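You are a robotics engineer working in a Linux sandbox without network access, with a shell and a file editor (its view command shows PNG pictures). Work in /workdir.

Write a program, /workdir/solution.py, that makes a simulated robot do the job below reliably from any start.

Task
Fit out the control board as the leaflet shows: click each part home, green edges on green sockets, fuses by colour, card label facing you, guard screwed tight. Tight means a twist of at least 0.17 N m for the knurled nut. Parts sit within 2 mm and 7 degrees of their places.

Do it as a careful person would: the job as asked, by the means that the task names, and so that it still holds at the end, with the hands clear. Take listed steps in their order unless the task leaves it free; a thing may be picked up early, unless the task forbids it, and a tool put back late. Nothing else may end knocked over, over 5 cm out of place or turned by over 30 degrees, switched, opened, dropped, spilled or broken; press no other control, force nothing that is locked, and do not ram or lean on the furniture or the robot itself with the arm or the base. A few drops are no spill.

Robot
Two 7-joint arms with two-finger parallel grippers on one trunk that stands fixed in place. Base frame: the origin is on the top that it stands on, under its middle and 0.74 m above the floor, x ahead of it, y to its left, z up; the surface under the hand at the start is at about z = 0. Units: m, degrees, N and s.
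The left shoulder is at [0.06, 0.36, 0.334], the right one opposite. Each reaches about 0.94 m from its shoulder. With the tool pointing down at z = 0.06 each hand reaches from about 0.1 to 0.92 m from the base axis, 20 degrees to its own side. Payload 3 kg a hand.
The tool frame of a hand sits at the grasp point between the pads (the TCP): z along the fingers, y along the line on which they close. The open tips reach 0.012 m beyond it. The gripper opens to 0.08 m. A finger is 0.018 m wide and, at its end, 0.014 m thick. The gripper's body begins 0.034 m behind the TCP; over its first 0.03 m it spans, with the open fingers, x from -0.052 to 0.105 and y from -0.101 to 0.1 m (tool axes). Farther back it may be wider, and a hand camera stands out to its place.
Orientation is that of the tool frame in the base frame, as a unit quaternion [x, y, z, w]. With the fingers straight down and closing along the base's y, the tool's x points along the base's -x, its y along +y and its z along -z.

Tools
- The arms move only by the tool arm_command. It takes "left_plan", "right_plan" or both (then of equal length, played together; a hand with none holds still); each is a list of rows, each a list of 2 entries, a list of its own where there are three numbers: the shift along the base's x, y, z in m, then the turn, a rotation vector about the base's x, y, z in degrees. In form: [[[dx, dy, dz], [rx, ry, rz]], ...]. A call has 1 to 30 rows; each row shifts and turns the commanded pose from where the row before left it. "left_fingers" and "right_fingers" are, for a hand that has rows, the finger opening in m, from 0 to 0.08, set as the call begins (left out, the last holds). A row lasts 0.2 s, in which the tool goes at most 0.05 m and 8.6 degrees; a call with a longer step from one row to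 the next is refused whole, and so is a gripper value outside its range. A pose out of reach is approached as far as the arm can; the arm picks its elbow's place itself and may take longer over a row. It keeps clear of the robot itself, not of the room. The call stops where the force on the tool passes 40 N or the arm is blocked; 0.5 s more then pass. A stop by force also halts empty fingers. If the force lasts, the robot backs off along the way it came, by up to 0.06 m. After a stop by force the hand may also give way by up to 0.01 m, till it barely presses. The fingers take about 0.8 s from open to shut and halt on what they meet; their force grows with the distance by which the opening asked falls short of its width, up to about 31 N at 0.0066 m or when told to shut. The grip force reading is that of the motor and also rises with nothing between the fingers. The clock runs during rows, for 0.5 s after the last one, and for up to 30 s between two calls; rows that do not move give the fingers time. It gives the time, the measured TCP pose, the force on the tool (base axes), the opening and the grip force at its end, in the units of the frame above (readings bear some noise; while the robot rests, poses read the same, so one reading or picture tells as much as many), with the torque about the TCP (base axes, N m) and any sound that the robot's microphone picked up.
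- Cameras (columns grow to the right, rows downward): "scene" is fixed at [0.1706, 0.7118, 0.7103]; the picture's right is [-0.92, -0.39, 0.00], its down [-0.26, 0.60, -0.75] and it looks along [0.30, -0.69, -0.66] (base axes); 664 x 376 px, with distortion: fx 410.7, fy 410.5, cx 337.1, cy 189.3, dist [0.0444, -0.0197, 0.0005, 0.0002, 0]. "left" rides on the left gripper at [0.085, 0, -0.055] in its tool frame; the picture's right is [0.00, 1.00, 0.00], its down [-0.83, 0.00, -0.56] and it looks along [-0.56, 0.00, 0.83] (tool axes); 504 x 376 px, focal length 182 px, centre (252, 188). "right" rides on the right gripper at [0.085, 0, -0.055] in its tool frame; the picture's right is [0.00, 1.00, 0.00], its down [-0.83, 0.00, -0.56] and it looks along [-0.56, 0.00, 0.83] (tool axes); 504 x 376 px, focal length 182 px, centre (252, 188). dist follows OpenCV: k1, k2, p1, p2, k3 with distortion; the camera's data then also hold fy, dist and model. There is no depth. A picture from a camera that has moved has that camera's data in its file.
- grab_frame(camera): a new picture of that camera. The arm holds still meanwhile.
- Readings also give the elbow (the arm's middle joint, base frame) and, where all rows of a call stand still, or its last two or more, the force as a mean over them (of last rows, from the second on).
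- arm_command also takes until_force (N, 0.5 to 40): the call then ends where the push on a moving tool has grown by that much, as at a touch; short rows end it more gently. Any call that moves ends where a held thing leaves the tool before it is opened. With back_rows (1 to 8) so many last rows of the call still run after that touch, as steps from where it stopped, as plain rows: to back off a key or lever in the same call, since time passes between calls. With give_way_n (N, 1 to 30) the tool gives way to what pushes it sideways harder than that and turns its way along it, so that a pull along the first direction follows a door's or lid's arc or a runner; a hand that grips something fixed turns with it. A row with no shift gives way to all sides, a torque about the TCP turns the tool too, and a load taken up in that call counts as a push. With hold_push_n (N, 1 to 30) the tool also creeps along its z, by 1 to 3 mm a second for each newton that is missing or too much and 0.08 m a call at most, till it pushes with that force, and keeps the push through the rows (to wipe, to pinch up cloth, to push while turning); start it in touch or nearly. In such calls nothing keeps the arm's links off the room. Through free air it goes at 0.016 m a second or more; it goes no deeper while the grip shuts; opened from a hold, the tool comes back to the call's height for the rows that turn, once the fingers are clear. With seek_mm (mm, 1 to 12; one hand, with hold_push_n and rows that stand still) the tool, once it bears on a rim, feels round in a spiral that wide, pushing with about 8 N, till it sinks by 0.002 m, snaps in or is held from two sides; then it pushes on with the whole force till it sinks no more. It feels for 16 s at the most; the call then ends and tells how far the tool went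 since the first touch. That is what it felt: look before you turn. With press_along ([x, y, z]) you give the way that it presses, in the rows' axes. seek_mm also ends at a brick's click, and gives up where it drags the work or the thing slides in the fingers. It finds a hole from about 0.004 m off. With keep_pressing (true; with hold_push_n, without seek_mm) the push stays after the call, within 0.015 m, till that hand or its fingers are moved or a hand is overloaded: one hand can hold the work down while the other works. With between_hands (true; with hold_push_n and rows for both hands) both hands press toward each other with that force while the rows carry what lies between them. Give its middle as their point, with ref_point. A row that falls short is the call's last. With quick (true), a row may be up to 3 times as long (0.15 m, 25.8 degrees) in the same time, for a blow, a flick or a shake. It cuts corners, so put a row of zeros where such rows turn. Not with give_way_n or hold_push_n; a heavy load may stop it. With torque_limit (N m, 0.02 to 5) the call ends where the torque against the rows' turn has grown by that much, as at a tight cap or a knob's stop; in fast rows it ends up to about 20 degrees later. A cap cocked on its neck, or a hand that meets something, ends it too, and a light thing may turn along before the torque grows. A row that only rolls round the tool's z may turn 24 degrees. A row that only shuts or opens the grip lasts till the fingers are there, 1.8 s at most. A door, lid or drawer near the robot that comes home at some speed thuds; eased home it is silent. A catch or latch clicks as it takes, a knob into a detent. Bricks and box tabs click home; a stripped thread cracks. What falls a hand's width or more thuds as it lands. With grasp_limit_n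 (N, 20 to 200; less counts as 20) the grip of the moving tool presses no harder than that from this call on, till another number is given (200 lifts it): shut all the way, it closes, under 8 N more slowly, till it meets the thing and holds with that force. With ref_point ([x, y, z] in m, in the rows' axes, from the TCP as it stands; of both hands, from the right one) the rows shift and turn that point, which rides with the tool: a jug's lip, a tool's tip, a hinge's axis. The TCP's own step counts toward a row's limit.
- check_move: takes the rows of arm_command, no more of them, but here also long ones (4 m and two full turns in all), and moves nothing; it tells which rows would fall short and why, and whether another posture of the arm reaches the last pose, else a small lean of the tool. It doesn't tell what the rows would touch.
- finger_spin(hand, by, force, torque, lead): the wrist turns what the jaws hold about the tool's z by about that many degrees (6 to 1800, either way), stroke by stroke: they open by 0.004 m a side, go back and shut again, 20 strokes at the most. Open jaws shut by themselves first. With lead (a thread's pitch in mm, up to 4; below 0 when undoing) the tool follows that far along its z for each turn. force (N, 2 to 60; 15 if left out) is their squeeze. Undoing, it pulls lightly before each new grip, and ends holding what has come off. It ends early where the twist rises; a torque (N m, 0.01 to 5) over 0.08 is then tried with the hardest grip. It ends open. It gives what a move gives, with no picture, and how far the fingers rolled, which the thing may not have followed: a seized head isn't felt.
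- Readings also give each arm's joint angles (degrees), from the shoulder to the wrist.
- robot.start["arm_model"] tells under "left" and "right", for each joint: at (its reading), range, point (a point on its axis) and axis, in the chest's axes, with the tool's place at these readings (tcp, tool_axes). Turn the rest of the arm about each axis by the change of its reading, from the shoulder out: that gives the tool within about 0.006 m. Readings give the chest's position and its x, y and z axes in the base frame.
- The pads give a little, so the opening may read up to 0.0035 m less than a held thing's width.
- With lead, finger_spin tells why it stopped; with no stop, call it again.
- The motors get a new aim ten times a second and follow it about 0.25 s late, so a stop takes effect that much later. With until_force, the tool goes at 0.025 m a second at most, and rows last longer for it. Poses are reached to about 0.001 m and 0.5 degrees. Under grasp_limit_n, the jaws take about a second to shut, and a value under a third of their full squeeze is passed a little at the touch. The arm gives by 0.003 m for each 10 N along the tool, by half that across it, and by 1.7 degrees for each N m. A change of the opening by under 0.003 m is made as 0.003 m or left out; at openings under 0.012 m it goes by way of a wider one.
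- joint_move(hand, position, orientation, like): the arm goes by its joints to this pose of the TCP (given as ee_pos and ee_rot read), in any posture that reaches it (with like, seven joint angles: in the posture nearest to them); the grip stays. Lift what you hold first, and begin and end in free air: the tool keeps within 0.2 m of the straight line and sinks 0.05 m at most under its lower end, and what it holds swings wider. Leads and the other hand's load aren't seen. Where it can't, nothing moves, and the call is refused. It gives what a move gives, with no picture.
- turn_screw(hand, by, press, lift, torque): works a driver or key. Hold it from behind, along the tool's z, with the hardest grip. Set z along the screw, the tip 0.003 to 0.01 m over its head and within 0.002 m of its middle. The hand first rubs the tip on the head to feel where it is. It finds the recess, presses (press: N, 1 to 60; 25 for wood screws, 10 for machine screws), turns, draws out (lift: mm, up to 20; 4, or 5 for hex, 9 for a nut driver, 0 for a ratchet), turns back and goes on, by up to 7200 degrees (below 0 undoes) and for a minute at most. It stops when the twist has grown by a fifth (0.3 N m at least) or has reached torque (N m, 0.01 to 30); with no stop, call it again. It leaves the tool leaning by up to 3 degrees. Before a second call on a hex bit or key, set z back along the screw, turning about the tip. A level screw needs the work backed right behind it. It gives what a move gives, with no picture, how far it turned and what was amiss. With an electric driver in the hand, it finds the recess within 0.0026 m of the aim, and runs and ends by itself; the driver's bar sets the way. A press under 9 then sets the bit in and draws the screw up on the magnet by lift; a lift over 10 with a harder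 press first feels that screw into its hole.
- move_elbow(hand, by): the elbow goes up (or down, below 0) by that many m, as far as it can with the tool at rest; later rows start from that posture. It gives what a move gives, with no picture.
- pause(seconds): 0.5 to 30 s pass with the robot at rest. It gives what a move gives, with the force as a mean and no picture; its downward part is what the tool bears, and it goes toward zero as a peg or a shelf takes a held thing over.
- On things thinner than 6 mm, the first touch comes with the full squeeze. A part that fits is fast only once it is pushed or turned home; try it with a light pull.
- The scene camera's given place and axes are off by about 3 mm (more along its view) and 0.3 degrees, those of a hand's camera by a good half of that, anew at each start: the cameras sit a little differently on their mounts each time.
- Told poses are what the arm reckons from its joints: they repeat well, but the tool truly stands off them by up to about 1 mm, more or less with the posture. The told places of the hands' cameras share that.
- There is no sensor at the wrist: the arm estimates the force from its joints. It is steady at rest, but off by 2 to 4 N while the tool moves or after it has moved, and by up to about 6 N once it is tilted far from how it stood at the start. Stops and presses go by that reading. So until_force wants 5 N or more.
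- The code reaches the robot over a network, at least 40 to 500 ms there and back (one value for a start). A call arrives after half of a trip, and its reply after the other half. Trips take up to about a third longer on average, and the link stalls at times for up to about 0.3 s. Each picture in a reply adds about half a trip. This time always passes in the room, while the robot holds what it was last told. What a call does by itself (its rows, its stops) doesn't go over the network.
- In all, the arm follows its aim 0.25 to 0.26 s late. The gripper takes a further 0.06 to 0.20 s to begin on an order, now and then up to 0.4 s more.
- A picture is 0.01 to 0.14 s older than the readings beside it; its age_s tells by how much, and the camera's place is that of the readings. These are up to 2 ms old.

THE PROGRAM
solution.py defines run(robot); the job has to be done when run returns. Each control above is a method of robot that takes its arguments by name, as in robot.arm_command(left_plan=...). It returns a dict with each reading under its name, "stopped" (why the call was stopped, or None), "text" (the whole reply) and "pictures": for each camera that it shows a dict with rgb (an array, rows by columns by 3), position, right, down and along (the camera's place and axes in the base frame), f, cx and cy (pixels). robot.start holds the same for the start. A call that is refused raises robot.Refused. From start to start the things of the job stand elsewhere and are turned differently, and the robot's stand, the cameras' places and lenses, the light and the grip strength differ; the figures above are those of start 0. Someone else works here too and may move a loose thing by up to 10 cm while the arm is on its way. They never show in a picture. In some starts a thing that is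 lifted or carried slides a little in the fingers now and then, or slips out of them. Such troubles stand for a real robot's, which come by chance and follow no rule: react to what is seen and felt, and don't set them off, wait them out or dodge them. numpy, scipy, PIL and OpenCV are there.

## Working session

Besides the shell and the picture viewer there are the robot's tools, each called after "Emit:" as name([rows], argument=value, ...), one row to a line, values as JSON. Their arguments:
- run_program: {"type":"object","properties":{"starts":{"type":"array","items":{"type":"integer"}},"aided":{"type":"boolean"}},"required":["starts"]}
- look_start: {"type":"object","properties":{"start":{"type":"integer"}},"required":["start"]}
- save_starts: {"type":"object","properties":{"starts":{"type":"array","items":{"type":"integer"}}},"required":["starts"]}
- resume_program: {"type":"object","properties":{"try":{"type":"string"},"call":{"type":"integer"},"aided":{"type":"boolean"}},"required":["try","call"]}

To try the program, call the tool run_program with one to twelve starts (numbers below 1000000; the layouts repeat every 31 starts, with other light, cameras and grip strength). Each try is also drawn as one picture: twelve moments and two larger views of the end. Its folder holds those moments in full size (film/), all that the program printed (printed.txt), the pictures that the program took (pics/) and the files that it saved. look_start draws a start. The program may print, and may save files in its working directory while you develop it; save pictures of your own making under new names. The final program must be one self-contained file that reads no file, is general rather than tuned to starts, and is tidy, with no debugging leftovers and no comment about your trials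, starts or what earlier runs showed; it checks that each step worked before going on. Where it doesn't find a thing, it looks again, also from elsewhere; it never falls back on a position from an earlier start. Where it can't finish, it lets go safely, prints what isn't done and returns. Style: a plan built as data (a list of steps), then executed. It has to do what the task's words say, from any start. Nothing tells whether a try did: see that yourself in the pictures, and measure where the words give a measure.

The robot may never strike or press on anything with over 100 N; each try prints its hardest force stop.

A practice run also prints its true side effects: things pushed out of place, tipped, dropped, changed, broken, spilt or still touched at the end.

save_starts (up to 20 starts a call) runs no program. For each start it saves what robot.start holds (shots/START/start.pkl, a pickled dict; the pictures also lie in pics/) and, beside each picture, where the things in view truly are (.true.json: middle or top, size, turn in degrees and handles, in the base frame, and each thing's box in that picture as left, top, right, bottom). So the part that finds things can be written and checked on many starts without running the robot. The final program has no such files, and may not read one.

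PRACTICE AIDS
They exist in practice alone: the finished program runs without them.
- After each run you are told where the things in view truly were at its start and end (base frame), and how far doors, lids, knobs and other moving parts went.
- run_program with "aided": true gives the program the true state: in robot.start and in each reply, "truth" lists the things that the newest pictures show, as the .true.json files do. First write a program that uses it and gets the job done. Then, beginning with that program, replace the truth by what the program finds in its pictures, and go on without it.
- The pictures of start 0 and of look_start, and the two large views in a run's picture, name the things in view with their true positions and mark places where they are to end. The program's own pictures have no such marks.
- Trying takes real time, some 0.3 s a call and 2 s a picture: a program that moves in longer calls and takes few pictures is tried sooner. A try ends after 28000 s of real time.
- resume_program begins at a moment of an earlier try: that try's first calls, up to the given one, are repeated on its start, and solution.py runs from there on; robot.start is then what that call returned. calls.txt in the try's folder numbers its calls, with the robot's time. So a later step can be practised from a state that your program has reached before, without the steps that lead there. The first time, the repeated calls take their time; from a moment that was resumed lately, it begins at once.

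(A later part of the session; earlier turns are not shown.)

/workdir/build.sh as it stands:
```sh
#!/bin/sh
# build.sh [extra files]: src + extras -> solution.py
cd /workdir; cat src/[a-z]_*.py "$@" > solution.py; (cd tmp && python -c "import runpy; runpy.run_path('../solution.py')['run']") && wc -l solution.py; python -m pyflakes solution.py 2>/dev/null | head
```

```bash
cd /workdir && cat src/h_planning.py; cat hook.py chaos3.py; cat tmp/t8.py; cat tmp/c6.py; cat sh.sh ev.sh
```

```text
# ---------------------------------------------------------------- choosing how to handle a part

HOVER = 0.06            # how far the hand stands back from a part to look at it
LIFT = 0.017            # the straight lift that frees a part from its slot
BITE = 1.4 * MM         # how far the pads have to reach over a part's core
AWKWARD = 450           # the effort above which a part had better be moved to another spot first
DOUBTFUL = 1400         # the effort above which a part that has escaped the fingers is given more room first
NEVER = float('inf')


@dataclass(eq=False)
class Way:
    """How a loose part gets into a hand that can put it in its place, or first to a handier spot."""
    cost: float
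    thing: Thing
    hand: str
    grasp: Grasp
    meeting: Pose = None        # the part's pose when it is passed on
    second: Grasp = None        # how the other hand then takes it
    aside: Pose = None          # the part's pose when it is put down again
    drag: np.ndarray = None     # the shift by which the fingertips drag a part that they can't get round


def cheapest(ways, count):
    return sorted((way for way in ways if way.cost < NEVER), key=lambda way: way.cost)[:count]


def approach(tool):
    """The poses at which a hand looks at a part, takes it and lifts it free."""
    return [tool.backed(HOVER), tool.backed(HOVER / 2), tool, tool.raised(LIFT), tool.backed(HOVER).raised(LIFT)]


def bite(thing, tool):
    """How far the pads reach over the thing's core."""
    core = tool.inverse() @ thing.pose @ thing.kind.core
    return np.minimum(9 * MM - abs(core[:, 0]), 12 * MM - core[:, 2]).max()


def missed(thing, tool):
    """How much of the thing's width lies beyond the pads, so that it may be squeezed out."""
    x, y, z = (tool.inverse() @ thing.pose @ thing.kind.edges).T
    between = y[(abs(x) < 9 * MM) & (z < 12.5 * MM)]
    return np.ptp(y) - (np.ptp(between) if len(between) else 0)


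def astray(tool):
    """Where the tool may truly be when it is aimed at that pose."""
    return [tool.shifted(off * MM * axis) for off in (2, -2) for axis in (X, Y)]


def rough_grasps(thing):
    """Grasps with level jaws, from every side and leaning either way, good enough to move the thing to another spot."""
    corners, R = thing.pose @ thing.kind.corners, thing.pose.R
    level = R[:, np.argmin(abs(R[2]))]
    turns = [Rz(yaw + heading(level[:, None])) for yaw in ROUND]
    widths = np.array([np.ptp(corners @ turn[:, 1]) for turn in turns])
    squared = np.min([np.roll(widths, by) for by in range(-3, 4)], axis=0)
    for i, tilt, short in itertools.product(range(len(turns)), (0, 15, 30, 45, 55, -20), (0, 4, -4, 8, -7)):
        turn, width = turns[i], widths[i]
        across = corners @ turn[:, 1]
        middle = thing.middle + turn @ (short * MM, across.min() + width / 2 - thing.middle @ turn[:, 1], 0)
        tool = Pose(middle, turn @ Ry(tilt) @ DOWN).backed(7 * MM)
        hand = carried(hand_balls(30), [tool])[0]
        tool = tool.raised(max(0, corners[:, 2].min() - (hand[:, 2] - hand[:, 3]).min()))
        if width < 0.06 and (depth := bite(thing, tool)) > BITE:
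            on_pins = 900 * (turn[:, 1] @ R[:, 2]) ** 4 * (thing.kind in (DRIVER, MODULE, BLUE_FUSE, YELLOW_FUSE))
            x, _, z = tool.inverse() @ thing.middle / MM
            askew = (width - squared[i]) / MM * 15 * (1 + max(abs(x) - 5, z - 8, 0))
            cost = 3 * abs(tilt) + 12 * abs(short) + askew + 100 * max(3.5 - depth / MM, 0)
            yield Grasp(thing.pose.inverse() @ tool, width, cost + on_pins, width - 0.6 * widths.min(), 8 * MM)


@functools.lru_cache(maxsize=None)
def can_pass(first, second):
    """Whether one hand can come up and take a part in the second grasp while the other holds it in the first."""
    coming = carried(hand_balls(round(second.opening / MM)), [second.pose.backed(d) for d in (0, 0.01, 0.03)])
    return clearances(coming, placed(hand_blocks(first.width + SPARE / 2), first.pose)).min() > -0.003


@functools.lru_cache(maxsize=None)
def meetings(hand, first, second):
    """The part's poses at which both arms are at ease passing it on, the easiest first."""
    a, b = first.pose.R[:, 2], second.pose.R[:, 2]
    across = unit(b - a) * SIDES[hand]
    ahead = unit(np.cross(across, 0.01 * second.pose.R[:, 0] - a - b))
    between = Pose(second.pose.p, np.array([ahead, across, np.cross(ahead, across)]).T).inverse()
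    rolls = (0, -20, -40) if a @ b > -0.7 else (0, -90, 90, 180)
    found = []
    for x, y, z, yaw, roll in itertools.product((0.28, 0.36, 0.44), np.arange(-0.24, 0.25, 0.08), (0.13, 0.2),
                                                (-30, 0, 30), rolls):
        pose = Pose((x, y, z), Rz(yaw) @ Ry(roll)) @ between
        both = [postures(hand, pose @ first.pose), postures(OTHER[hand], pose @ second.pose)]
        if all(map(len, both)):
            found.append((sum(strain(options).min() for options in both) + 500 * (z - 0.13), pose))
    return sorted(found, key=lambda item: item[0])


class Planner:
    """Chooses hands, grasps and meeting places from what is known of the table."""

    def __init__(self, table):
        self.table = table
        self.barred = []            # (hand, pose) that the arm turned out not to reach
        self.misses = 0             # how many tries in a row to take a part have failed
        self.known = {}

    def effort(self, hand, poses, opening, *without):
        """How awkward it is for the hand to go through the poses; NEVER if it can't."""
        if any(side == hand and norm(bar.p - pose.p) < 0.02 and norm(turn_between(bar.R, pose.R)) < 10
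               for side, bar in self.barred for pose in poses):
            return NEVER
        blocks, balls = self.table.blocks(*without), carried(hand_balls(round(opening / MM)), poses)
        gap = clearances(balls, blocks).min()
        from_robot = clearances(balls, BASE_BLOCKS).min()
        if gap < 0 or from_robot < 0.01 or clearances(balls, TABLE_TOP).min() < -0.5 * MM:
            return NEVER
        chain = easy_chain(hand, poses)
        arm_gap = -1 if chain is None else arm_gaps(hand, chain, blocks + TABLE_TOP).min()
        if arm_gap < -0.01:
            return NEVER
        behind = max(0.08 - links(hand, chain[0])[1][0], 0)
        tight = max(0.012 - gap, 0) + max(0.015 - arm_gap, 0) + 5 * max(0.026 - from_robot, 0)
        return strain(chain).max() + 1e4 * (tight + behind / 2)

    def eased(self, thing, grasp):
        """The grasp, a little higher or with the jaws less wide if the fingertips need that to clear other things."""
        tool = thing.pose @ grasp.pose
        if tool.R[2, 2] > -0.55 or abs(tool.R[2, 1]) > 0.45:
            return None
        rises = [tool.raised(rise) for rise in np.arange(0, grasp.leeway + 1e-6, 0.5 * MM)]
        rises = rises[:1] + [raised for raised in rises[1:] if bite(thing, raised) > BITE]
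        blocks, found = self.table.blocks(thing) + TABLE_TOP, []
        for spare, doubt in ((5 * MM, 450), (8 * MM, 120), (SPARE, 0)):
            balls = np.vstack([hand_balls(round((grasp.width + more) / MM)) for more in (-grasp.slack, spare)])
            free = np.flatnonzero(clearances(carried(balls, rises), blocks) > 0)
            if not len(free):
                break
            knocks = (clearances(carried(balls, astray(rises[free[0]])), blocks) <= 0).sum()
            cost = grasp.cost + 10 * free[0] + 200 * knocks + doubt
            found.append(replace(grasp, pose=thing.pose.inverse() @ rises[free[0]], cost=cost, spare=spare))
        return min(found, key=lambda grasp: grasp.cost, default=None)

    def taking(self, hand, thing, grasp):
        return grasp.cost + self.effort(hand, approach(thing.pose @ grasp.pose), grasp.opening, thing)

    def working(self, hand, tool, opening, step):
        """The effort at the step's place. A part of its kind that has fallen there will be in the hand by then."""
        return self.effort(hand, [tool.raised(step.rim + 0.02), tool], opening, *self.table.loose_ones(step.kind))

    def seating(self, hand, grip, width, step):
        """(effort, seat): the best turn with which the part fits its place, when it is at grip in the hand."""
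        if step.kind is NUT:
            effort, start, _ = self.stroke(hand, step)
            return effort, step.seat @ Pose(R=Rz(heading(self.table.board.pose.R.T @ start @ grip.R)))
        found = []
        for yaw in step.kind.yaws:
            seat = step.seat @ Pose(R=Rz(yaw))
            home = self.table.board.pose @ seat @ grip.inverse()
            key = (hand, step.name, *np.round(home.R.ravel() * 20))
                self.known[key] = self.working(hand, home.raised(0.003), width + SPARE / 2, step)
            found.append((self.known[key], seat))
        return min(found, key=lambda item: item[0])

    def fitting(self, hand, grasp, step):
        return self.seating(hand, grasp.pose.inverse(), grasp.width, step)[0]

    def stroke(self, hand, step):
        """(effort, the tool's axes at the start, degrees) of the best clockwise stroke that the hand can make on a nut."""
        if (hand, step.name) not in self.known:
            grasp = NUT.fitting[0]
            tools = [(self.table.board.pose @ step.seat @ grasp.pose).turned(Rz(-yaw)) for yaw in ROUND]
            efforts = [self.working(hand, tool, grasp.opening, step) for tool in tools]
            rolls = [easiest(postures(hand, tool))[6] if effort < NEVER else 0 for tool, effort in zip(tools, efforts)]
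            found = []
            for first, count in itertools.product(range(len(ROUND)), (4, 8, 12, 16)):
                passed = np.arange(first, first + count + 1) % len(ROUND)
                wraps = abs(np.diff(np.take(rolls, passed))).max() > 60
                effort = NEVER if wraps else np.take(efforts, passed).max() + 2400 / count - 150
                found.append((effort, tools[first].R, count * ROUND[1]))
            self.known[hand, step.name] = min(found, key=lambda item: item[0])
        return self.known[hand, step.name]

    def meeting(self, hand, first, second):
        """(effort, the part's pose) of the best place to pass it on; over the bare table if that is as easy."""
        key = (hand, first, second)
            best = (NEVER, None)
            for least, pose in meetings(hand, first, second):
                if least > best[0]:
                    break
                over_board = (abs(self.table.board.pose.inverse() @ pose.p - (-0.03, 0, 0))[:2] < (0.11, 0.15)).all()
                effort = 120 * over_board + 500 * (pose.p[2] - 0.13) + sum(
                    self.effort(side, [(pose @ g.pose).backed(HOVER), pose @ g.pose], g.opening)
                    for side, g in ((hand, first), (OTHER[hand], second)))
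                best = min(best, (effort, pose), key=lambda item: item[0])
            self.known[key] = best

    def direct_ways(self, thing, step):
        """The ways in which one hand takes the thing and seats it, or passes it to the other hand for that."""
        kind = thing.kind
        for grasp in kind.fitting + kind.passing:
            eased = self.eased(thing, grasp)
            for hand in SIDES if eased else ():
                cost = self.taking(hand, thing, eased)
                if cost < NEVER and grasp in kind.fitting:
                    yield Way(cost + self.fitting(hand, grasp, step), thing, hand, eased)
                for second in kind.fitting if cost < NEVER and grasp in kind.passing else ():
                    if can_pass(grasp, second) and (onward := self.fitting(OTHER[hand], second, step)) < NEVER:
                        effort, pose = self.meeting(hand, grasp, second)
                        yield Way(cost + second.cost + 0.5 * effort + onward, thing, hand, eased, pose, second)

    def way_on_stud(self, nut, step):
        hand, grasp = min(SIDES, key=lambda hand: self.stroke(hand, step)[0]), NUT.fitting[0]
        tool = Pose(nut.pose @ grasp.pose.p, self.stroke(hand, step)[1])
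        return Way(0, nut, hand, replace(grasp, pose=nut.pose.inverse() @ tool))

    def free_poses(self, thing, count):
        """Poses on the bare table in which the thing lies the same way up as it does now, with room round it."""
        poses = [thing.kind.lying(Rz(yaw) @ thing.pose.R, spot)
                 for spot in self.table.free_spots(thing.middle, count) for yaw in range(0, 360, 30)]
        gaps = clearances(carried(balls_in(thing.kind.blocks), poses), self.table.blocks(thing))
        return [pose for pose, gap in zip(poses, gaps) if gap >= min(gaps.max(), 0.012)]

    def putting(self, hand, pose, grasp):
        return self.effort(hand, approach((pose @ grasp.pose).raised(0.004)), grasp.opening)

    def spare_pose(self, arm):
        """Where the arm best puts down a load that it can't seat."""
        grasp = Grasp(arm.load.pose.inverse(), arm.grasp.width)
        poses = self.free_poses(Thing(arm.load.kind, Pose(arm.pose.p, arm.restful)), 8)
        return min(poses, key=lambda pose: self.putting(arm.hand, pose, grasp) + 300 * norm(pose.p - (0.34, 0, 0)))

    def rough_takes(self, thing, hand, count=4):
        """The easiest ways in which the hand gets hold of the thing at all."""
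        found = []
        for grasp in sorted(rough_grasps(thing), key=lambda grasp: grasp.cost):
            if len(found) == count and grasp.cost > found[-1].cost:
                break
            if eased := self.eased(thing, grasp):
                risk = 120 * max(max(missed(thing, tool) for tool in astray(thing.pose @ eased.pose)) / MM - 1.5, 0)
                found = cheapest(found + [Way(self.taking(hand, thing, eased) + risk, thing, hand, eased)], count)
        return found

    def moves(self, thing):
        """The ways in which a hand moves the thing to a free spot."""
        first = [way for hand in SIDES for way in self.rough_takes(thing, hand)]
        return [replace(way, cost=way.cost + self.putting(way.hand, pose, way.grasp), aside=pose)
                for pose in self.free_poses(thing, 8) for way in first]

    def detours(self, thing, step):
        """The ways in which a hand moves the thing to a spot from which there is a direct way."""
        onward = {}
        for way in cheapest(self.moves(thing), 150):
            key = tuple(way.aside.p) if thing.kind is NUT else way.aside
            if key not in onward:
                moved = Thing(thing.kind, thing.kind.settled(way.aside))
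                onward[key] = min((direct.cost for direct in self.direct_ways(moved, step)), default=NEVER)
            yield replace(way, cost=way.cost + onward[key] + 150)

    def roomier(self, thing, count):
        """The shifts by which the thing can slide to where least stands round it."""
        blocks, middle = self.table.blocks(thing), thing.middle
        body = middle + 0.8 * (thing.pose @ thing.kind.edges[::3] - middle) + Z * MM
        rings = np.array([[x, y, thing.level + 3 * MM] for wide in (0.04, 0.06, 0.09) for x, y in circle(*middle[:2], wide)])
        shifts = [Rz(yaw) @ X * length for length in (0.015, 0.025, 0.04) for yaw in ROUND]
        free = [shift for shift in shifts if all(gaps_to(body + shift * part / 6, blocks).all() for part in range(1, 7))]
        return sorted(free, key=lambda shift: (gaps_to(rings + shift, blocks) == 0).sum())[:count]

    def drags(self, thing):
        """The ways in which shut fingers bear on top of the thing and drag it out of a tight spot."""
        shifts = self.roomier(thing, 4)
        for yaw, tilt in itertools.product(ROUND[::2], (0, 25, 50)):
            tools = [Pose(thing.middle + Z * rise * MM, Rz(yaw) @ Ry(tilt) @ DOWN).backed(0.012) for rise in range(30)]
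            tool = tools[np.argmax(clearances(carried(hand_balls(0), tools), thing.blocks) > 0)]
            for hand, (rank, shift) in itertools.product(SIDES, enumerate(shifts)):
                effort = self.effort(hand, [tool.raised(LIFT), tool, *line(tool, tool.shifted(shift), 0.015)], 0, thing)
                yield Way(effort + 5 * tilt + 30 * rank, thing, hand, Grasp(thing.pose.inverse() @ tool, 0), drag=shift)

    def ways(self, things, step):
        """The easiest way to get one of the things to its place, or else to make room round it."""
        ways = cheapest([way for thing in things for way in self.direct_ways(thing, step)], 1)
        if not ways or (ways[0].cost > AWKWARD and step.kind is not CARD):
            for thing in [way.thing for way in ways] or things:
                ways += cheapest(self.detours(thing, step), 1)
        ways = cheapest(ways, 1)
        if ways and self.misses < (1 if ways[0].cost > DOUBTFUL else 3):
            return ways
        neighbours = [other for other in self.table.loose if other.kind is not CARD and other not in things
                      and any(self.table.gap(thing.middle, other) < 0.03 for thing in things)]
        return (cheapest([way for other in neighbours for way in self.moves(other)], 1)
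                or cheapest([way for thing in things for way in self.drags(thing)], 1) or ways)

    def best_way(self, step):
        """How to go about the step, with a part that lies on the board before any other; None if there is no way."""
        things = self.table.loose_ones(step.kind)
        on_board = [thing for thing in things if self.table.gap(thing.middle, self.table.board) == 0]
        in_the_way = [thing for thing in on_board if norm(thing.middle - self.table.board.pose @ step.seat.p) < 0.03]
        for thing in in_the_way:
            if step.kind is NUT and self.table.is_at_place(thing, step):
                return self.way_on_stud(thing, step)
        ways = self.ways(in_the_way, step) if in_the_way else self.ways(on_board, step) or self.ways(things, step)
        return next(iter(ways), None)

    def bar(self, hand, pose):
        self.barred.append((hand, pose))
        self.known.clear()


# ================= development hooks
import pickle, time, traceback, sys, builtins
np.set_printoptions(precision=4, suppress=True, linewidth=200)
_LOG = open('log.txt', 'w', buffering=1)
_S = dict(n=0, pic=0, clock=0, depth=0, truth=None, fit=None)
def log(*a): builtins.print(f"{_S['n']:4d} {_S['clock']:6.1f} " + ' ' * _S['depth'], *a, file=_LOG)
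def print(*a):
    log('PRINT', *a); builtins.print(_S['n'], *a)
def _mm(p): return '[' + ' '.join(f'{v * 1e3:.1f}' for v in p) + ']'
def attitude(R):
    axis = np.cross(-Z, R[:, 2])
    lean = unit(axis) * np.degrees(np.arctan2(norm(axis), -R[2, 2]))
    return heading(-turn_by(-lean) @ R), lean
def _att(R):
    y, l = attitude(R); return f'y{y:.0f} l{l[0]:.0f},{l[1]:.0f}'
def _d(o):
    if isinstance(o, Arm): return o.hand
    if isinstance(o, Step): return o.name
    if isinstance(o, Pose): return _mm(o.p) + _att(o.R)
    if isinstance(o, Thing): return f'{o.kind.name}{_mm(o.middle)}h{heading(o.pose.R):.0f} up{o.pose.R[2].round(2)} s{o.share:.2f}'
    if isinstance(o, Way): return f'Way({o.cost:.0f} {o.hand} {_d(o.thing)} w{o.grasp.width * 1e3:.1f} meet {_d(o.meeting)} aside {_d(o.aside)} sp{o.grasp.spare * 1e3:.0f} drag {o.drag})'
    if isinstance(o, (float, np.floating)): return f'{o:.4f}'
    if isinstance(o, (bool, np.bool_, int, str)) or o is None: return str(o)
    return '.'
class Spy:
    def __init__(s, r): s.r = r; s.start = r.start; s.Refused = r.Refused; s.last = dict(r.start)
    def __getattr__(s, name):
        def call(**k):
            _S['n'] += 1
            try: r = getattr(s.r, name)(**k)
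            except s.Refused as e: log('REFUSED', name, str(e)[:200]); raise
            _S['clock'] = r.get('clock', _S['clock'])
            if name == 'grab_frame':
                c = k['camera']; _S['truth'] = r.get('truth')
                pickle.dump(dict(r['pictures'][c], truth=r.get('truth'), reads={a: b for a, b in s.last.items() if a != 'pictures'}), open(f"p{_S['n']:04d}.pkl", 'wb'))
                log('. pic', c)
            elif name == 'check_move':
                bad = [f'{a}: {b}' for a, b in r.items() if 'short' in a]
                if bad: log('. check', str(bad)[:300])
            else:
                s.last.update(r); h = k.get('hand') or ('left' if 'left_plan' in k else 'right')
                o = {a: b for a, b in k.items() if 'plan' not in a and a not in ('like', 'position', 'orientation', 'hand')}
                extra = [l for l in r['text'].split('\n') if not l.startswith(('left', 'right', 'chest', 'clock', 'stopped', 'stops so'))]
                log('.', h[0], name[:5], len(k.get(h + '_plan', ())), ' '.join(f"{a.split('_')[-1]}={b if not isinstance(b, float) else round(b, 4)}" for a, b in o.items()), '->',
                    _d(Pose(r[h + '_ee_pos'], Rotation.from_quat(r[h + '_ee_rot']).as_matrix())), 'F', r[h + '_contact_force'], 'T', r[h + '_wrist_torque'][2], 'op', r[h + '_opening'], r[h + '_grip_force'],
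                    'q', ' '.join(f'{q:.0f}' for q in r[h + '_joint angles']), (r['stopped'] or '').split(';')[0][:150], str(extra)[:300] if extra else '')
            return r
        return call
def _wrap(cls, name):
    f = getattr(cls, name)
    def g(self, *a, **k):
        log(name, *[_d(x) for x in a]); _S['depth'] += 1; t = time.process_time()
        try:
            r = f(self, *a, **k)
        finally: _S['depth'] -= 1
        if r is not None: log(name, '=', _d(r), f'cpu {time.process_time() - t:.1f}')
        if name in ('look_again', 'seen_from'): _err(r)
        if name == 'inspect_load': log('  load', _mm(self.load.pose.p - self.grasp.pose.inverse().p), f'sw{turn_between(self.grasp.pose.inverse().R, self.load.pose.R)[1]:.1f}', f's{self.load.share:.2f}'); _err(self.held)
        if name == 'survey':
            for t in self.table.things(): log('  found', _d(t))
        return r
    setattr(cls, name, g)
def _err(thing):
    if _S['truth']:
        t = min(_S['truth'], key=lambda t: norm(t['centre'] - thing.middle)); log('  TRUTH', t['name'], t['centre'], t.get('yaw'), t.get('tilt'), 'err', _mm(thing.middle - t['centre']))
for _n in [n for n, f in vars(Fitter).items() if callable(f) and n not in ('__init__', 'clear_for', 'rest', 'grip_again')]: _wrap(Fitter, _n)
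_wrap(Planner, 'best_way'); _wrap(Arm, 'inspect_load'); _wrap(Arm, 'seen_from')
for _s in PLAN: _s.action = getattr(Fitter, _s.action.__name__)
_run = run
def run(robot):
    try: _run(Spy(robot))
    except Exception:
        log(traceback.format_exc()); builtins.print(traceback.format_exc()[-400:])
    log('END cpu', time.process_time())

# ================= forced drops (development only)
import random
_rng = random.Random()
_C = dict(mode=None, wanted=[])
_carry = Fitter.carry_out
TRIES = 6
def _carry_out(self, step, wanted):
    _C['mode'] = _rng.choice(['board', 'far', 'far', 'far', 'near']) if _rng.random() < (0.25 if step.kind is GUARD else 0.42) else None
    if not _carry(self, step, wanted): print('FAILED', step.name); return step.kind is not GUARD
    return True
Fitter.carry_out = _carry_out
def _drop(arm):
    _C['mode'] = None; name = arm.load.kind.name; arm.load = None
    arm.set_fingers(arm.opening + 0.01); log('DROP', name); arm.set_fingers(0)
    raise Lost('FORCED')
_travel = Fitter.travel
def _travel2(self, arm, *a, **k):
    if arm.load and _C['mode'] in ('far', 'near'):
        b = self.table.board.pose.p
        for _ in range(40):
            p = np.array([_rng.uniform(0.17, 0.58), b[1] * 0.5 + _rng.uniform(-0.40, 0.40), 0.09])
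            if _C['mode'] == 'near' or arm.load.kind is GUARD:
                t = _rng.choice([self.table.board, self.table.rack or self.table.board] + self.table.loose_ones(GUARD)); p = np.r_[t.middle[:2] + [_rng.uniform(-0.04, 0.04), _rng.uniform(-0.06, 0.06)], 0.11 if t is self.table.board else 0.075]
            goal = Pose(p, arm.pose.R)
            if self.planner.effort(arm.hand, [goal], 0.06) < 600 and clearances(carried(arm.balls(), [goal]), self.table.blocks())[0] > 0.015:
                with contextlib.suppress(Unreachable): _travel(self, arm, goal)
                break
        _drop(arm)
    return _travel(self, arm, *a, **k)
Fitter.travel = _travel2
_aim = Fitter.aim
def _aim2(self, arm, step):
    r = _aim(self, arm, step)
    if _C['mode'] == 'board':
        if _rng.random() < 0.6: arm.move_to(r.raised(step.rim + 0.006))
        _drop(arm)
    return r
Fitter.aim = _aim2
_print = print
def print(*a):
    if 'FORCED' in str(a): log('PRINT', *a)
    else: _print(*a)
# replay surveys: python tmp/t8.py RUNGLOB [first-call ...]
exec(open('/workdir/dev.py').read())
import re,os
def surveys(run):
    L=open(f'/workdir/runs/{run}/log.txt').read().split('\n'); out=[]; cur=None; step=0
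    for l in L:
        m=re.search(r'carry_out (.*) \.$',l)
        if m: step=[s.name for s in PLAN].index(m.group(1))
        if re.search(r' survey \.',l): cur=dict(n=int(l.split()[0]),pics=[],step=step); out.append(cur)
        elif cur is not None and '. pic' in l: cur['pics'].append(int(l.split()[0]))
        elif ' found ' in l or 'PRINT' in l or 'fetch' in l: cur=None
    return [s for s in out if len(s['pics'])>3]
def replay(run,s,board=None):
    V=[rv(run,n) for n in s['pics']]; tb=Table(); tb.board=board
    if board: tb.seated=[Thing(st.kind,board.pose@st.seat) for st in PLAN[:s['step']]]
    if board: tb.foreign={k:[block(400,750,1000,500,0,100),block(400,-750,1000,500,0,100)] for k in SMALL_KINDS+[CARD]}
    if board: V0=[rv(run,n) for n in surveys(run)[0]['pics']]; tb.leaflet=Thing(LEAFLET,find_leaflet(V0,board.mesh)); tb.first_views=[tb.prepare(v) for v in V0]
    tb.survey(V,[st.kind for st in PLAN[s['step']:]]); return tb,V
def compare(tb,V):
    T={tuple(t['centre']):t for v in V for t in v.truth if t['name'] in('stepper driver','fuse','wireless module','memory card','driver guard','knurled nut')}
    o=[]
    for c,t in T.items():
        if any(norm(x.middle-c)<0.012 for x in tb.seated): continue
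        m=[x for x in tb.loose if norm(x.middle-c)<0.006 and x.kind.name.split()[-1]==t['name'].split()[-1]]
        if not m: o.append(f"MISS {t['name']} {c} tilt {t.get('tilt')}")
        elif abs(np.degrees(np.arccos(m[0].pose.R[2,2].clip(-1,1)))-t.get('tilt',0))>12 and abs(np.degrees(np.arccos(-m[0].pose.R[2,2].clip(-1,1)))-t.get('tilt',0))>12: o.append(f"TILT {t['name']} {c} tilt {t.get('tilt')} got {m[0].pose.R[2].round(2)} s{m[0].share:.2f}")
    for x in tb.loose:
        if not any(norm(x.middle-c)<0.006 for c in T): o.append(f'FALSE {x.kind.name} {x.middle.round(3)} s{x.share:.2f}')
    return o
if __name__=='__main__':
  for run in map(os.path.basename,sorted(glob.glob('/workdir/runs/'+sys.argv[1]))):
    board=None; last=None
    for s in surveys(run):
        key=(s['step'],len(s['pics']))
        if board and (key==last and len(s['pics'])>8 or len(sys.argv)>2 and str(s['n']) not in sys.argv[2:]): continue
        last=key; t=time.time(); tb,V=replay(run,s,board); board=tb.board
        print(run[-2:],s['n'],'step',s['step'],len(V),compare(tb,V),'t%.0f'%(time.time()-t),flush=True)
# stray search regression: run:call:kindname
exec(open('/workdir/tmp/scn.py').read())
def prepared(run,n):
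    S=surveys(run); f=f'/workdir/tmp/board{run}.pkl'; old=Table.find_small; Table.find_small=lambda s,v,p,w: (setattr(s,"plan_",p),s.rack and setattr(s,"rack",card_in_rack(v,s.rack)[0]))
    if not os.path.exists(f): b=replay(run,S[0])[0].board; pickle.dump((b.pose.p,b.pose.R),open(f,'wb'))
    s=min(S,key=lambda s:abs(s['n']-n)); V=[rv(run,n) for n in s['pics']]; tb=Table(); tb.board=Thing(BOARD,Pose(*pk(f)))
    first=[st.name for st in PLAN].index(re.search(r'carry_out (.*) \.\n',open(f'/workdir/runs/{run}/log.txt').read()).group(1))
    tb.seated=[Thing(st.kind,tb.board.pose@st.seat) for st in PLAN[first:s['step']]]
    tb.foreign={k:[block(400,700,1000,500,0,100),block(400,-750,1000,500,0,100)] for k in SMALL_KINDS+[CARD]}
    V0=[rv(run,n) for n in S[0]['pics']]; tb.leaflet=Thing(LEAFLET,find_leaflet(V0,tb.board.mesh)); tb.first_views=[tb.prepare(v) for v in V0]
    tb.survey(V,[st.kind for st in PLAN[s['step']:]]); Table.find_small=old; return tb,V,PLAN[s['step']]
if __name__=='__main__':
  for a in sys.argv[1:]:
    run,n=a.split(':'); run=run.replace('_','_start'); t0=time.time(); tb,V,step=prepared(run,int(n)); kind=step.kind
    T={tuple(t['centre']):t for v in V for t in v.truth or [] if t['name'].split()[-1]==kind.name.split()[-1] and not any(norm(x.middle-t['centre'])<0.005 for x in tb.seated)}
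    print(a,kind.name,[(c,t['yaw'],t['tilt']) for c,t in T.items()],'t%.0f'%(time.time()-t0))
    ca=colours_agree; ss=stray_spots
    def colours_agree(v,t,ca=ca):
        r=ca(v,t); c=t.pose@t.kind.corners; r or print('     ',desc(t),'a%.1f'%t.amount,r,'sunk %.1f'%((tb.floor(c)-c[:,2]).max()*1e3),'t%.0f'%(time.time()-t0),flush=True); return r
    def stray_spots(*a,ss=ss):
        r=ss(*a); print('   spots',[(p*1e3).round() for p in r]); return r
    for t in tb.search_strays(V,kind): print('   =>',desc(t),flush=True)
    pass; colours_agree=ca; stray_spots=ss
#!/bin/sh
# sh.sh run from to [width]
awk -v a=$2 -v b=$3 '$1>=a && $1<=b' runs/$1/log.txt | grep -v -E "  found |\. pic|best_way [a-z]+ |recover|fetch|reach_in [lr]" | sed -E "s/\['stops so far[^]]*\]//; s/ +/ /g; s/arm_c //; s/stopped in //; s/\((left|right) hand\)//; s/the force on the tool changed by as much.*/TOUCH/; s/ cpu [0-9.]+//; s/stepper //g; s/.head pan[^]]*\].,? ?//; s/ T [-0-9.]+//; s/ \[\]//; s/ along=\[0, 0, -1\]//; s/ q( -?[0-9]+){7}//" | cut -d' ' -f2,4- | cut -c1-${4:-150}
#!/bin/sh
# ev.sh run from to kind
awk -v a=$2 -v b=$3 '$1>=a && $1<=b' runs/$1/log.txt | grep -E "PRINT|DROP|best_way =|found .*$4|look_again =|seen_from =|TRUTH|  load " | grep -v "s1.00$" | sed -E 's/ +/ /g; s/stepper //g; s/memory //g; s/wireless //; s/ cpu.*//' | cut -d' ' -f2,4- | cut -c1-${5:-170}
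```

```bash
cd /workdir && (timeout 560 ./py tmp/t8.py '041_start2[89]*' > tmp/o1.txt 2>&1 &) ; timeout 560 ./py tmp/c6.py 040_272:232 040_266:260 041_301:790; cat tmp/o1.txt
```

```text
040_272:232 memory card [((0.298, -0.067, 0.024), -87.0, 57)] t11
   spots [array([300., -70.,  20.], dtype=float32), array([305., -45.,  32.], dtype=float32), array([295., -95.,   4.], dtype=float32)]
   => card[297 -67  25] up[-0.02  0.81  0.59] s0.55
   => card[295 -68  16] up[-0.07  1.    0.07] s0.26
      card[301 -48  13] up[ 0.02 -1.   -0.02] s0.10 a3.3 False sunk 2.9 t35
   => card[302 -58  27] up[ 0.8   0.58 -0.14] s0.14
      card[304 -68  34] up[-0.62  0.38 -0.69] s-0.18 a-7.5 False sunk -0.4 t46
      card[307 -82  23] up[ 0.98 -0.13 -0.15] s0.15 a3.3 False sunk 5.6 t46
040_266:260 memory card [((0.284, 0.006, 0.022), 90.0, 90)] t12
   spots [array([295.,  10.,  20.], dtype=float32), array([270.,   5.,  12.], dtype=float32), array([ 105., -185.,   20.], dtype=float32)]
   => card[284   5  22] up[-0.55  0.84 -0.  ] s0.55
   => card[284   4  18] up[-0.17  0.99  0.  ] s0.47
   => card[285   3  22] up[-0.39  0.92 -0.02] s0.42
   => card[284   4  15] up[-0.06  1.   -0.04] s0.39
      card[  99 -187   20] up[-0.07  0.57 -0.82] s-0.83 a-5.8 False sunk -0.4 t48
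      card[  95 -181   20] up[-0.    0.12  0.99] s-0.10 a-0.6 False sunk 0.7 t48
041_301:790 knurled nut [((0.529, 0.237, 0.01), 76.0, 35)] t10
   spots [array([530., 240.,   4.], dtype=float32), array([520., 225.,  28.], dtype=float32), array([365., 230.,  16.], dtype=float32)]
   => nut[530 237  11] up[-0.65  0.08  0.75] s0.61
   => nut[528 236  12] up[-1.  0.  0.] s0.50
80 2 step 0 8 [] t51
82 2 step 0 8 [] t57
```

```bash
cd /workdir && ./ev.sh 042_start307 440 900 driver 200 | head -80
```

```text
441 best_way = Way(71 left driver[420.0 -60.0 7.4]h-126 up[ 0.97 0. -0.26] s1.00 w20.4 meet [440.0 258.7 111.3]y90 l-135,0 aside None sp12 drag None)
449 look_again = driver[420.8 -60.2 7.9]h-126 up[ 0.97 0. -0.26] s0.84
449 TRUTH driver [0.42, -0.06, 0.008] -126.0 105 err [0.8 -0.2 -0.1]
457 load [0.8 -0.0 -0.7] sw0.4 s0.58
457 TRUTH driver [0.44, 0.25, 0.12] 89.0 45 err [0.4 1.5 -0.5]
464 seen_from = driver[440.3 249.8 118.9]h89 up[0.71 0. 0.7 ] s0.76
464 TRUTH driver [0.44, 0.25, 0.12] 89.0 45 err [0.3 -0.2 -1.1]
479 load [0.5 -0.0 0.2] sw1.4 s0.63
479 TRUTH driver [0.343, 0.168, 0.057] -91.0 0 err [0.3 1.0 -0.9]
493 best_way = Way(1931 left driver[146.4 416.9 11.2]h-136 up[ 0. -0.97 -0.26] s0.63 w27.2 meet None aside [363.1 -8.9 13.0]y-16 l-72,20 sp12 drag None)
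502 look_again = driver[146.9 416.8 11.1]h-134 up[ 0. -0.97 -0.26] s0.74
502 TRUTH driver [0.147, 0.416, 0.01] -134.0 107 err [-0.1 0.8 1.1]
507 PRINT driver X: the left hand did not get hold of the driver
559 found driver[127.8 412.0 10.1]h112 up[ 0. -0.97 -0.26] s0.65
559 PRINT driver X: no driver is found within reach
605 PRINT driver X: no driver is found within reach
651 PRINT driver X: no driver is found within reach
697 PRINT driver X: no driver is found within reach
743 PRINT driver X: no driver is found within reach
743 PRINT FAILED driver X
743 best_way = Way(135 left blue fuse[288.9 -12.3 2.4]h105 up[0. 1. 0.05] s0.77 w17.5 meet [439.9 258.8 111.8]y-179 l-134,-1 aside None sp12 drag None)
750 look_again = blue fuse[288.6 -12.4 2.4]h107 up[0. 1. 0.05] s0.57
750 TRUTH fuse [0.289, -0.013, 0.002] 106.0 87 err [-0.4 0.6 0.4]
762 load [-1.3 0.0 0.9] sw-0.6 s0.78
762 TRUTH fuse [0.44, 0.252, 0.118] 0.0 45 err [-0.0 -1.9 0.8]
768 seen_from = blue fuse[439.5 251.3 119.4]h0 up[-0.01 0.71 0.7 ] s0.41
768 TRUTH fuse [0.44, 0.252, 0.118] 0.0 45 err [-0.5 -0.7 1.4]
783 load [-0.8 -0.1 2.1] sw1.1 s0.58
783 TRUTH fuse [0.286, 0.212, 0.053] 90.0 1 err [-0.6 2.0 -1.3]
785 DROP blue fuse
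786 PRINT blue fuse: FORCED
837 PRINT blue fuse: no blue fuse is found within reach
883 best_way = Way(36 right blue fuse[283.6 212.9 32.7]h90 up[0.02 0.07 1. ] s0.36 w4.6 meet None aside None sp12 drag None)
889 look_again = blue fuse[283.2 211.2 32.7]h89 up[0.02 0.07 1. ] s0.44
889 TRUTH fuse [0.285, 0.211, 0.033] 90.0 1 err [-1.8 0.2 -0.3]
```

```bash
cd /workdir && ./ev.sh 042_start289 500 1100 'xx' 210 | head -90; cat tmp/o1.txt
```

```text
505 look_again = yellow fuse[199.0 -1.6 3.3]h96 up[0. 1. 0.05] s0.80
505 TRUTH fuse [0.2, -0.002, 0.002] 96.0 87 err [-1.0 0.4 1.3]
516 load [-1.8 0.0 0.7] sw0.1 s0.75
516 TRUTH fuse [0.44, 0.25, 0.119] 0.0 46 err [0.3 0.3 -0.3]
522 seen_from = yellow fuse[440.7 250.2 119.2]h0 up[-0. 0.72 0.69] s0.75
522 TRUTH fuse [0.44, 0.249, 0.119] 0.0 46 err [0.7 1.2 0.2]
533 PRINT yellow fuse: the yellow fuse slipped out of the right hand
584 best_way = Way(554 left yellow fuse[361.3 234.9 3.0]h-99 up[0. 1. 0.05] s0.81 w19.0 meet None aside [447.6 13.9 1.7]y51 l58,73 sp12 drag None)
590 look_again = yellow fuse[360.8 235.1 2.8]h-99 up[0. 1. 0.05] s0.71
590 TRUTH fuse [0.361, 0.235, 0.002] -99.0 87 err [-0.2 0.1 0.8]
595 PRINT yellow fuse: the yellow fuse slipped out of the left hand
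645 best_way = Way(297 right yellow fuse[368.5 234.4 10.2]h84 up[ 0. 0. -1.] s0.74 w5.2 meet None aside [460.0 -60.0 19.4]y144 l-0,0 sp12 drag None)
651 look_again = yellow fuse[367.1 233.8 10.1]h84 up[ 0. 0. -1.] s0.46
666 best_way = Way(120 left yellow fuse[460.0 -60.0 9.7]h-36 up[ 0. 0. -1.] s1.00 w17.5 meet [440.0 266.2 130.0]y-90 l-90,0 aside None sp12 drag None)
676 look_again = yellow fuse[460.8 -60.8 9.7]h-35 up[ 0. 0. -1.] s0.58
685 load [-0.6 0.1 1.0] sw-0.9 s0.51
685 TRUTH fuse [0.44, 0.256, 0.13] -150.0 90 err [0.6 0.1 -0.3]
691 seen_from = yellow fuse[440.7 256.1 129.1]h-0 up[-1. 0. 0.] s0.63
691 TRUTH fuse [0.44, 0.256, 0.13] -151.0 90 err [0.7 0.1 -0.9]
701 PRINT yellow fuse: the yellow fuse slipped out of the right hand
752 best_way = Way(465 right yellow fuse[321.9 121.1 17.6]h-79 up[-0.04 1. 0.07] s0.70 w19.2 meet None aside [446.4 12.7 1.9]y43 l71,62 sp12 drag None)
758 look_again = yellow fuse[321.2 121.5 17.6]h-78 up[-0.04 1. 0.07] s0.49
758 TRUTH fuse [0.322, 0.121, 0.016] -79.0 87 err [-0.8 0.5 1.6]
773 best_way = Way(97 left yellow fuse[440.0 20.0 2.2]h-139 up[-0. 1. 0.05] s1.00 w17.5 meet [439.9 258.8 111.8]y-179 l-134,-1 aside None sp12 drag None)
785 look_again = yellow fuse[440.7 18.2 2.4]h-139 up[-0. 1. 0.05] s0.78
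785 TRUTH fuse [0.44, 0.019, 0.002] -140.0 87 err [0.7 -0.8 0.4]
794 load [-0.8 0.1 -0.7] sw0.8 s0.71
794 TRUTH fuse [0.44, 0.251, 0.12] -1.0 46 err [0.2 1.4 -0.0]
800 seen_from = yellow fuse[439.5 251.2 120.8]h0 up[-0.01 0.73 0.68] s0.74
800 TRUTH fuse [0.44, 0.251, 0.12] -1.0 46 err [-0.5 0.2 0.8]
815 load [0.2 -0.3 -0.8] sw1.2 s0.63
815 TRUTH fuse [0.287, 0.128, 0.054] 90.0 2 err [-0.5 -0.1 -0.2]
831 best_way = Way(322 right module[142.1 210.5 7.4]h-13 up[0. 0. 1.] s0.69 w32.0 meet None aside [440.0 20.0 0.0]y-163 l0,0 sp12 drag None)
837 look_again = module[142.7 211.0 6.5]h-13 up[0. 0. 1.] s0.77
837 TRUTH module [0.142, 0.21, 0.007] -13.0 0 err [0.7 1.0 -0.5]
845 DROP module
846 PRINT module: FORCED
896 best_way = Way(94 right module[476.8 -241.0 6.3]h28 up[0. 0. 1.] s0.63 w31.6 meet None aside None sp12 drag None)
902 look_again = module[476.8 -242.7 6.8]h28 up[ 0. 0. -1.] s0.79
902 TRUTH module [0.476, -0.242, 0.007] 28.0 180 err [0.8 -0.7 -0.2]
902 best_way = Way(192 left module[476.8 -242.7 6.8]h28 up[ 0. 0. -1.] s0.79 w25.6 meet [440.0 257.7 130.0]y-90 l-90,0 aside None sp12 drag None)
911 look_again = module[477.7 -240.9 6.9]h28 up[ 0. 0. -1.] s0.73
911 TRUTH module [0.476, -0.242, 0.007] 28.0 180 err [1.7 1.1 -0.1]
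921 load [-0.4 0.1 -1.5] sw2.1 s0.59
921 TRUTH module [0.441, 0.252, 0.13] 158.0 90 err [-0.5 1.4 0.1]
927 seen_from = module[440.5 253.2 131.6]h-89 up[-1. 0. 0.] s0.76
927 TRUTH module [0.441, 0.252, 0.13] -123.0 90 err [-0.5 1.2 1.6]
940 load [2.0 -0.1 -2.4] sw0.2 s0.49
940 TRUTH module [0.286, 0.08, 0.052] -90.0 2 err [1.0 0.1 1.0]
954 best_way = Way(119 left card[337.3 -222.2 20.8]h-74 up[0. 0. 1.] s0.69 w2.1 meet None aside None sp12 drag None)
963 look_again = card[337.5 -223.3 21.0]h-74 up[0. 0. 1.] s0.69
963 TRUTH card [0.336, -0.223, 0.021] -74.0 0 err [1.5 -0.3 -0.0]
970 load [-0.6 -0.0 -0.9] sw-0.3 s0.73
970 TRUTH card [0.286, 0.028, 0.066] -90.0 1 err [0.1 0.3 -0.0]
984 best_way = Way(28 left guard[426.2 -195.9 5.6]h80 up[0. 0. 1.] s0.77 w37.6 meet None aside None sp12 drag None)
989 look_again = guard[426.3 -195.4 5.2]h80 up[0. 0. 1.] s0.65
989 TRUTH driver guard [0.425, -0.196, 0.005] 80.0 0 err [1.3 0.6 0.2]
993 PRINT guard: the guard slipped out of the left hand
2199.1 = Way(28 left guard[425.0 -196.0 5.8]h80 up[0. 0. 1.] s0.67 w37.6 meet None aside None sp12 drag None)
2224.9 = guard[425.9 -195.3 5.3]h80 up[0. 0. 1.] s0.66
2224.9 driver guard [0.424, -0.196, 0.005] 80.0 0 err [1.9 0.7 0.3]
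2238.4 guard: the guard slipped out of the left hand
80 2 step 0 8 [] t51
82 2 step 0 8 [] t57
```

```bash
cd /workdir && ps aux | grep t8 | head -3; cat tmp/o1.txt; awk '$1>=984 && $1<=995' runs/042_start289/log.txt | cut -c1-330; awk '$1>=1045 && $1<=1125' runs/042_start289/log.txt | grep -v -E 'pic|found|travel|go_to|joint' | cut -c1-300 | head -60
```

```text
agent     9461  0.0  0.0   7696  3284 ?        S    05:59   0:00 timeout 560 ./py tmp/t8.py 041_start2[89]*
agent     9529  0.0  0.0   4320  2656 ?        S    06:01   0:00 grep t8
80 2 step 0 8 [] t51
82 2 step 0 8 [] t57
 984 2098.8     . l arm_c 4  -> [285.6 28.1 93.0]y-90 l0,-0 F [0.5, -0.1, -3.0] T -0.18 op 0.0135 0.1 q 30 7 24 156 -9 18 -28  
 984 2098.8  carry_out = True cpu 2.2
 984 2098.8  carry_out guard .
 984 2098.8   fetch guard
 984 2098.8    best_way guard
 984 2098.8    best_way = Way(28 left guard[426.2 -195.9 5.6]h80 up[0. 0. 1.] s0.77 w37.6 meet None aside None sp12 drag None) cpu 0.1
 984 2098.8    take left guard[426.2 -195.9 5.6]h80 up[0. 0. 1.] s0.77 .
 984 2098.8     travel left [426.2 -195.9 75.1]y-100 l0,-0 0.0496 .
 985 2100.4      . l arm_c 1 fingers=0.0496 -> [285.5 27.8 92.7]y-90 l0,-0 F [0.5, 0.0, -3.0] T -0.19 op 0.0496 0.0 q 30 7 24 156 -9 18 -27  
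 985 2100.4      go_to left .
 986 2101.9       . l joint 0  -> [285.4 27.5 133.3]y-90 l0,-0 F [-0.2, -1.0, -2.3] T -0.1 op 0.0496 0.1 q 30 -2 27 156 1 26 -35  
 987 2104.7       . l joint 0  -> [426.2 -196.1 75.1]y-100 l-0,-0 F [-1.3, -0.2, -1.1] T -0.15 op 0.0496 0.0 q 51 40 6 100 -6 40 -39  
 987 2104.7      go_to = True cpu 0.1
 988 2104.7     look_again left guard[426.2 -195.9 5.6]h80 up[0. 0. 1.] s0.77
 989 2104.7      . pic left
 989 2104.7     look_again = guard[426.3 -195.4 5.2]h80 up[0. 0. 1.] s0.65 cpu 0.2
 989 2104.7       TRUTH driver guard [0.425, -0.196, 0.005] 80.0 0 err [1.3 0.6 0.2]
 990 2107.8     . l arm_c 3  -> [426.4 -194.5 40.0]y-100 l0,-0 F [0.1, 0.5, -1.4] T -0.11 op 0.0496 0.0 q 51 44 6 99 -7 37 -39  
 990 2107.8     reach_in left [426.3 -195.4 14.7]y-100 l0,-0 guard[426.3 -195.4 5.2]h80 up[0. 0. 1.] s0.65
 991 2111.4      . l arm_c 13 force=6 -> [426.5 -195.6 15.1]y-100 l0,-0 F [0.0, -0.4, -1.2] T -0.03 op 0.0496 0.1 q 51 48 6 97 -8 36 -39  
 991 2111.4     reach_in = True cpu 0.0
 992 2113.3     . l arm_c 1 fingers=0.0 -> [426.2 -196.0 15.5]y-100 l-0,0 F [-1.0, -0.9, -1.3] T -0.07 op 0.0372 25.6 q 51 48 6 97 -7 36 -39  
 992 2113.3    take = True cpu 0.4
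 993 2115.9    . l arm_c 9  -> [426.9 -195.5 75.7]y-100 l-0,0 F [-0.1, -0.8, -1.6] T -0.02 op 0.0 19.0 q 50 40 7 100 -7 40 -39 stopped in row 8 (left hand): the held thing left the tool 
 993 2115.9   PRINT guard: the guard slipped out of the left hand
 993 2115.9   recover
 993 2115.9    travel left [240.0 710.0 330.0]y60 l0,-0
 993 2115.9     go_to left .
 994 2118.4      . l joint 0  -> [547.2 101.4 328.2]y-67 l0,2 F [-0.9, -0.2, -1.9] T 0.05 op 0.0 19.1 q 25 2 3 116 0 64 -39  
 995 2120.8      . l joint 0  -> [405.6 340.3 464.3]y-36 l-4,4 F [0.1, -0.5, -1.1] T -0.15 op 0.0 18.0 q -7 -36 6 132 8 88 -39  
1045 2215.9      . l arm_c 1 fingers=0.0496 -> [239.8 710.5 329.5]y60 l0,0 F [-0.1, -1.2, -2.2] T -0.13 op 0.0496 0.0 q -52 -27 -10 146 -6 61 2  
1050 2224.9     look_again left guard[425.0 -196.0 5.8]h80 up[0. 0. 1.] s0.67
1051 2224.9     look_again = guard[425.9 -195.3 5.3]h80 up[0. 0. 1.] s0.66 cpu 0.2
1051 2224.9       TRUTH driver guard [0.424, -0.196, 0.005] 80.0 0 err [1.9 0.7 0.3]
1052 2228.3     . l arm_c 3  -> [425.8 -195.1 40.1]y-100 l-0,-0 F [-0.5, -0.4, -1.7] T 0.0 op 0.0496 0.0 q 50 44 7 99 -8 37 -38  
1052 2228.3     reach_in left [425.9 -195.3 14.8]y-100 l0,-0 guard[425.9 -195.3 5.3]h80 up[0. 0. 1.] s0.66
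1053 2231.9      . l arm_c 13 force=6 -> [425.8 -195.0 14.8]y-100 l-0,0 F [-0.1, -1.3, -0.5] T 0.02 op 0.0496 0.0 q 50 48 7 98 -8 36 -38  
1053 2231.9     reach_in = True cpu 0.0
1054 2233.8     . l arm_c 1 fingers=0.0 -> [425.8 -194.9 14.9]y-100 l-0,0 F [-0.1, -1.3, -0.5] T 0.01 op 0.0372 25.5 q 50 48 7 98 -8 36 -38  
1054 2233.8    take = True cpu 0.6
1055 2236.5    . l arm_c 8  -> [426.2 -194.2 91.6]y-100 l-0,0 F [0.0, 0.1, -1.6] T -0.03 op 0.0372 26.3 q 50 38 7 100 -6 42 -40  
1055 2236.5   fetch = left cpu 0.7
1055 2236.5   lay_on left guard
1055 2236.5    aim left guard
1056 2238.4   PRINT guard: the guard slipped out of the left hand
1056 2238.4   recover
1059 2246.2   survey .
1060 2249.0     . l arm_c 1 fingers=0.08 -> [240.1 709.5 330.0]y60 l0,-0 F [0.3, -1.0, -2.1] T -0.08 op 0.0796 0.2 q -52 -28 -10 146 -5 61 2  
1106 2328.2   fetch guard
1106 2328.2    best_way guard
1106 2328.2    best_way = Way(27 left guard[434.6 -160.2 4.3]h84 up[0. 0. 1.] s0.80 w37.6 meet None aside None sp12 drag None) cpu 0.1
1106 2328.2    take left guard[434.6 -160.2 4.3]h84 up[0. 0. 1.] s0.80 .
1107 2348.1      . l arm_c 1 fingers=0.0496 -> [240.6 710.0 329.8]y60 l-0,-0 F [-0.2, -0.6, -2.1] T -0.14 op 0.0496 0.1 q -52 -27 -10 146 -5 61 1  
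1111 2356.5     look_again left guard[434.6 -160.2 4.3]h84 up[0. 0. 1.] s0.80
1112 2356.5     look_again = guard[434.6 -160.3 5.1]h84 up[0. 0. 1.] s0.66 cpu 0.3
1112 2356.5       TRUTH driver guard [0.433, -0.161, 0.005] 84.0 0 err [1.6 0.7 0.1]
1113 2360.6     . l arm_c 3  -> [435.0 -161.6 39.9]y-96 l-0,0 F [-0.4, -0.3, -1.3] T -0.06 op 0.0496 0.1 q 49 41 6 104 -6 34 -38  
1113 2360.6     reach_in left [434.6 -160.3 14.6]y-96 l0,-0 guard[434.6 -160.3 5.1]h84 up[0. 0. 1.] s0.66
1114 2364.2      . l arm_c 13 force=6 -> [435.0 -159.7 15.7]y-96 l-0,0 F [-1.0, -1.5, -0.5] T 0.04 op 0.0496 0.1 q 49 44 5 104 -6 32 -38  
1114 2364.2     reach_in = True cpu 0.0
1115 2366.2     . l arm_c 1 fingers=0.0 -> [435.0 -159.7 15.3]y-96 l-0,0 F [0.1, -0.3, -1.3] T -0.06 op 0.0372 26.0 q 49 44 5 104 -6 32 -38  
1115 2366.2    take = True cpu 0.7
1116 2369.0    . l arm_c 9  -> [435.3 -160.2 91.8]y-96 l-0,0 F [-0.3, -1.4, -3.2] T -0.13 op 0.0372 26.1 q 48 35 7 106 -6 39 -38  
1116 2369.0   fetch = left cpu 0.8
1116 2369.0   lay_on left guard
1116 2369.0    aim left guard
1120 2372.9     inspect_load . .
1120 2372.9       load [-0.8 0.1 0.0] sw0.3 s0.44
1120 2372.9       TRUTH driver guard [0.344, 0.09, 0.087] 90.0 0 err [-0.3 -0.3 0.3]
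1120 2372.9    aim = [343.8 91.6 61.2]y-90 l-0,-0 cpu 4.4
1120 2372.9    lower left [343.8 91.6 61.2]y-90 l-0,-0 guard
1121 2380.5     . l arm_c 2  -> [344.1 91.4 82.5]y-90 l-0,-0 F [-1.0, -1.4, -1.5] T -0.1 op 0.0372 25.7 q 35 7 8 158 -3 15 -45  
1122 2384.1     . l arm_c 13 force=6 -> [343.7 91.3 60.7]y-90 l-0,-0 F [-1.3, -1.4, 1.1] T -0.04 op 0.0372 26.0 q 36 12 6 157 -5 11 -43 stopped in row 13 (left hand): the force on the tool changed by as much as was asked 
1123 2385.7     . l arm_c 3 n=6 along=[0, 0, -1] -> [343.8 91.2 60.7]y-90 l-0,0 F [-5.1, -0.1, 7.9] T -0.09 op 0.0372 25.9 q 35 12 7 157 -5 11 -43  
1123 2385.7    lower = -0.0005 cpu 0.0
1123 2385.7    leave left guard
1124 2388.0     . l arm_c 1 fingers=0.0456 -> [343.8 91.2 60.7]y-90 l-0,-0 F [0.3, -0.5, -1.8] T -0.17 op 0.0452 0.1 q 36 12 6 157 -5 11 -43  
1125 2389.8     . l arm_c 4  -> [343.8 91.9 108.0]y-90 l-0,-0 F [-0.5, -1.3, -2.3] T -0.06 op 0.0452 0.1 q 34 2 10 158 0 20 -47  
1125 2389.8  carry_out = True cpu 40.9
1125 2389.8  carry_out right nut .
1125 2389.8   fetch right nut
1125 2389.8    best_way right nut
1125 2389.8    best_way = Way(125 right knurled nut[173.7 123.2 8.2]h2 up[0. 0. 1.] s0.86 w24.6 meet None aside None sp12 drag None) cpu 1.4
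```

```bash
cd /workdir && sleep 240; cat tmp/o1.txt; pkill -f t8.py; ./build.sh
```

```text
80 2 step 0 8 [] t51
82 2 step 0 8 [] t57
84 2 step 0 8 [] t70
84 40 step 0 16 [] t77
84 291 step 3 16 [] t79
2296 solution.py
```

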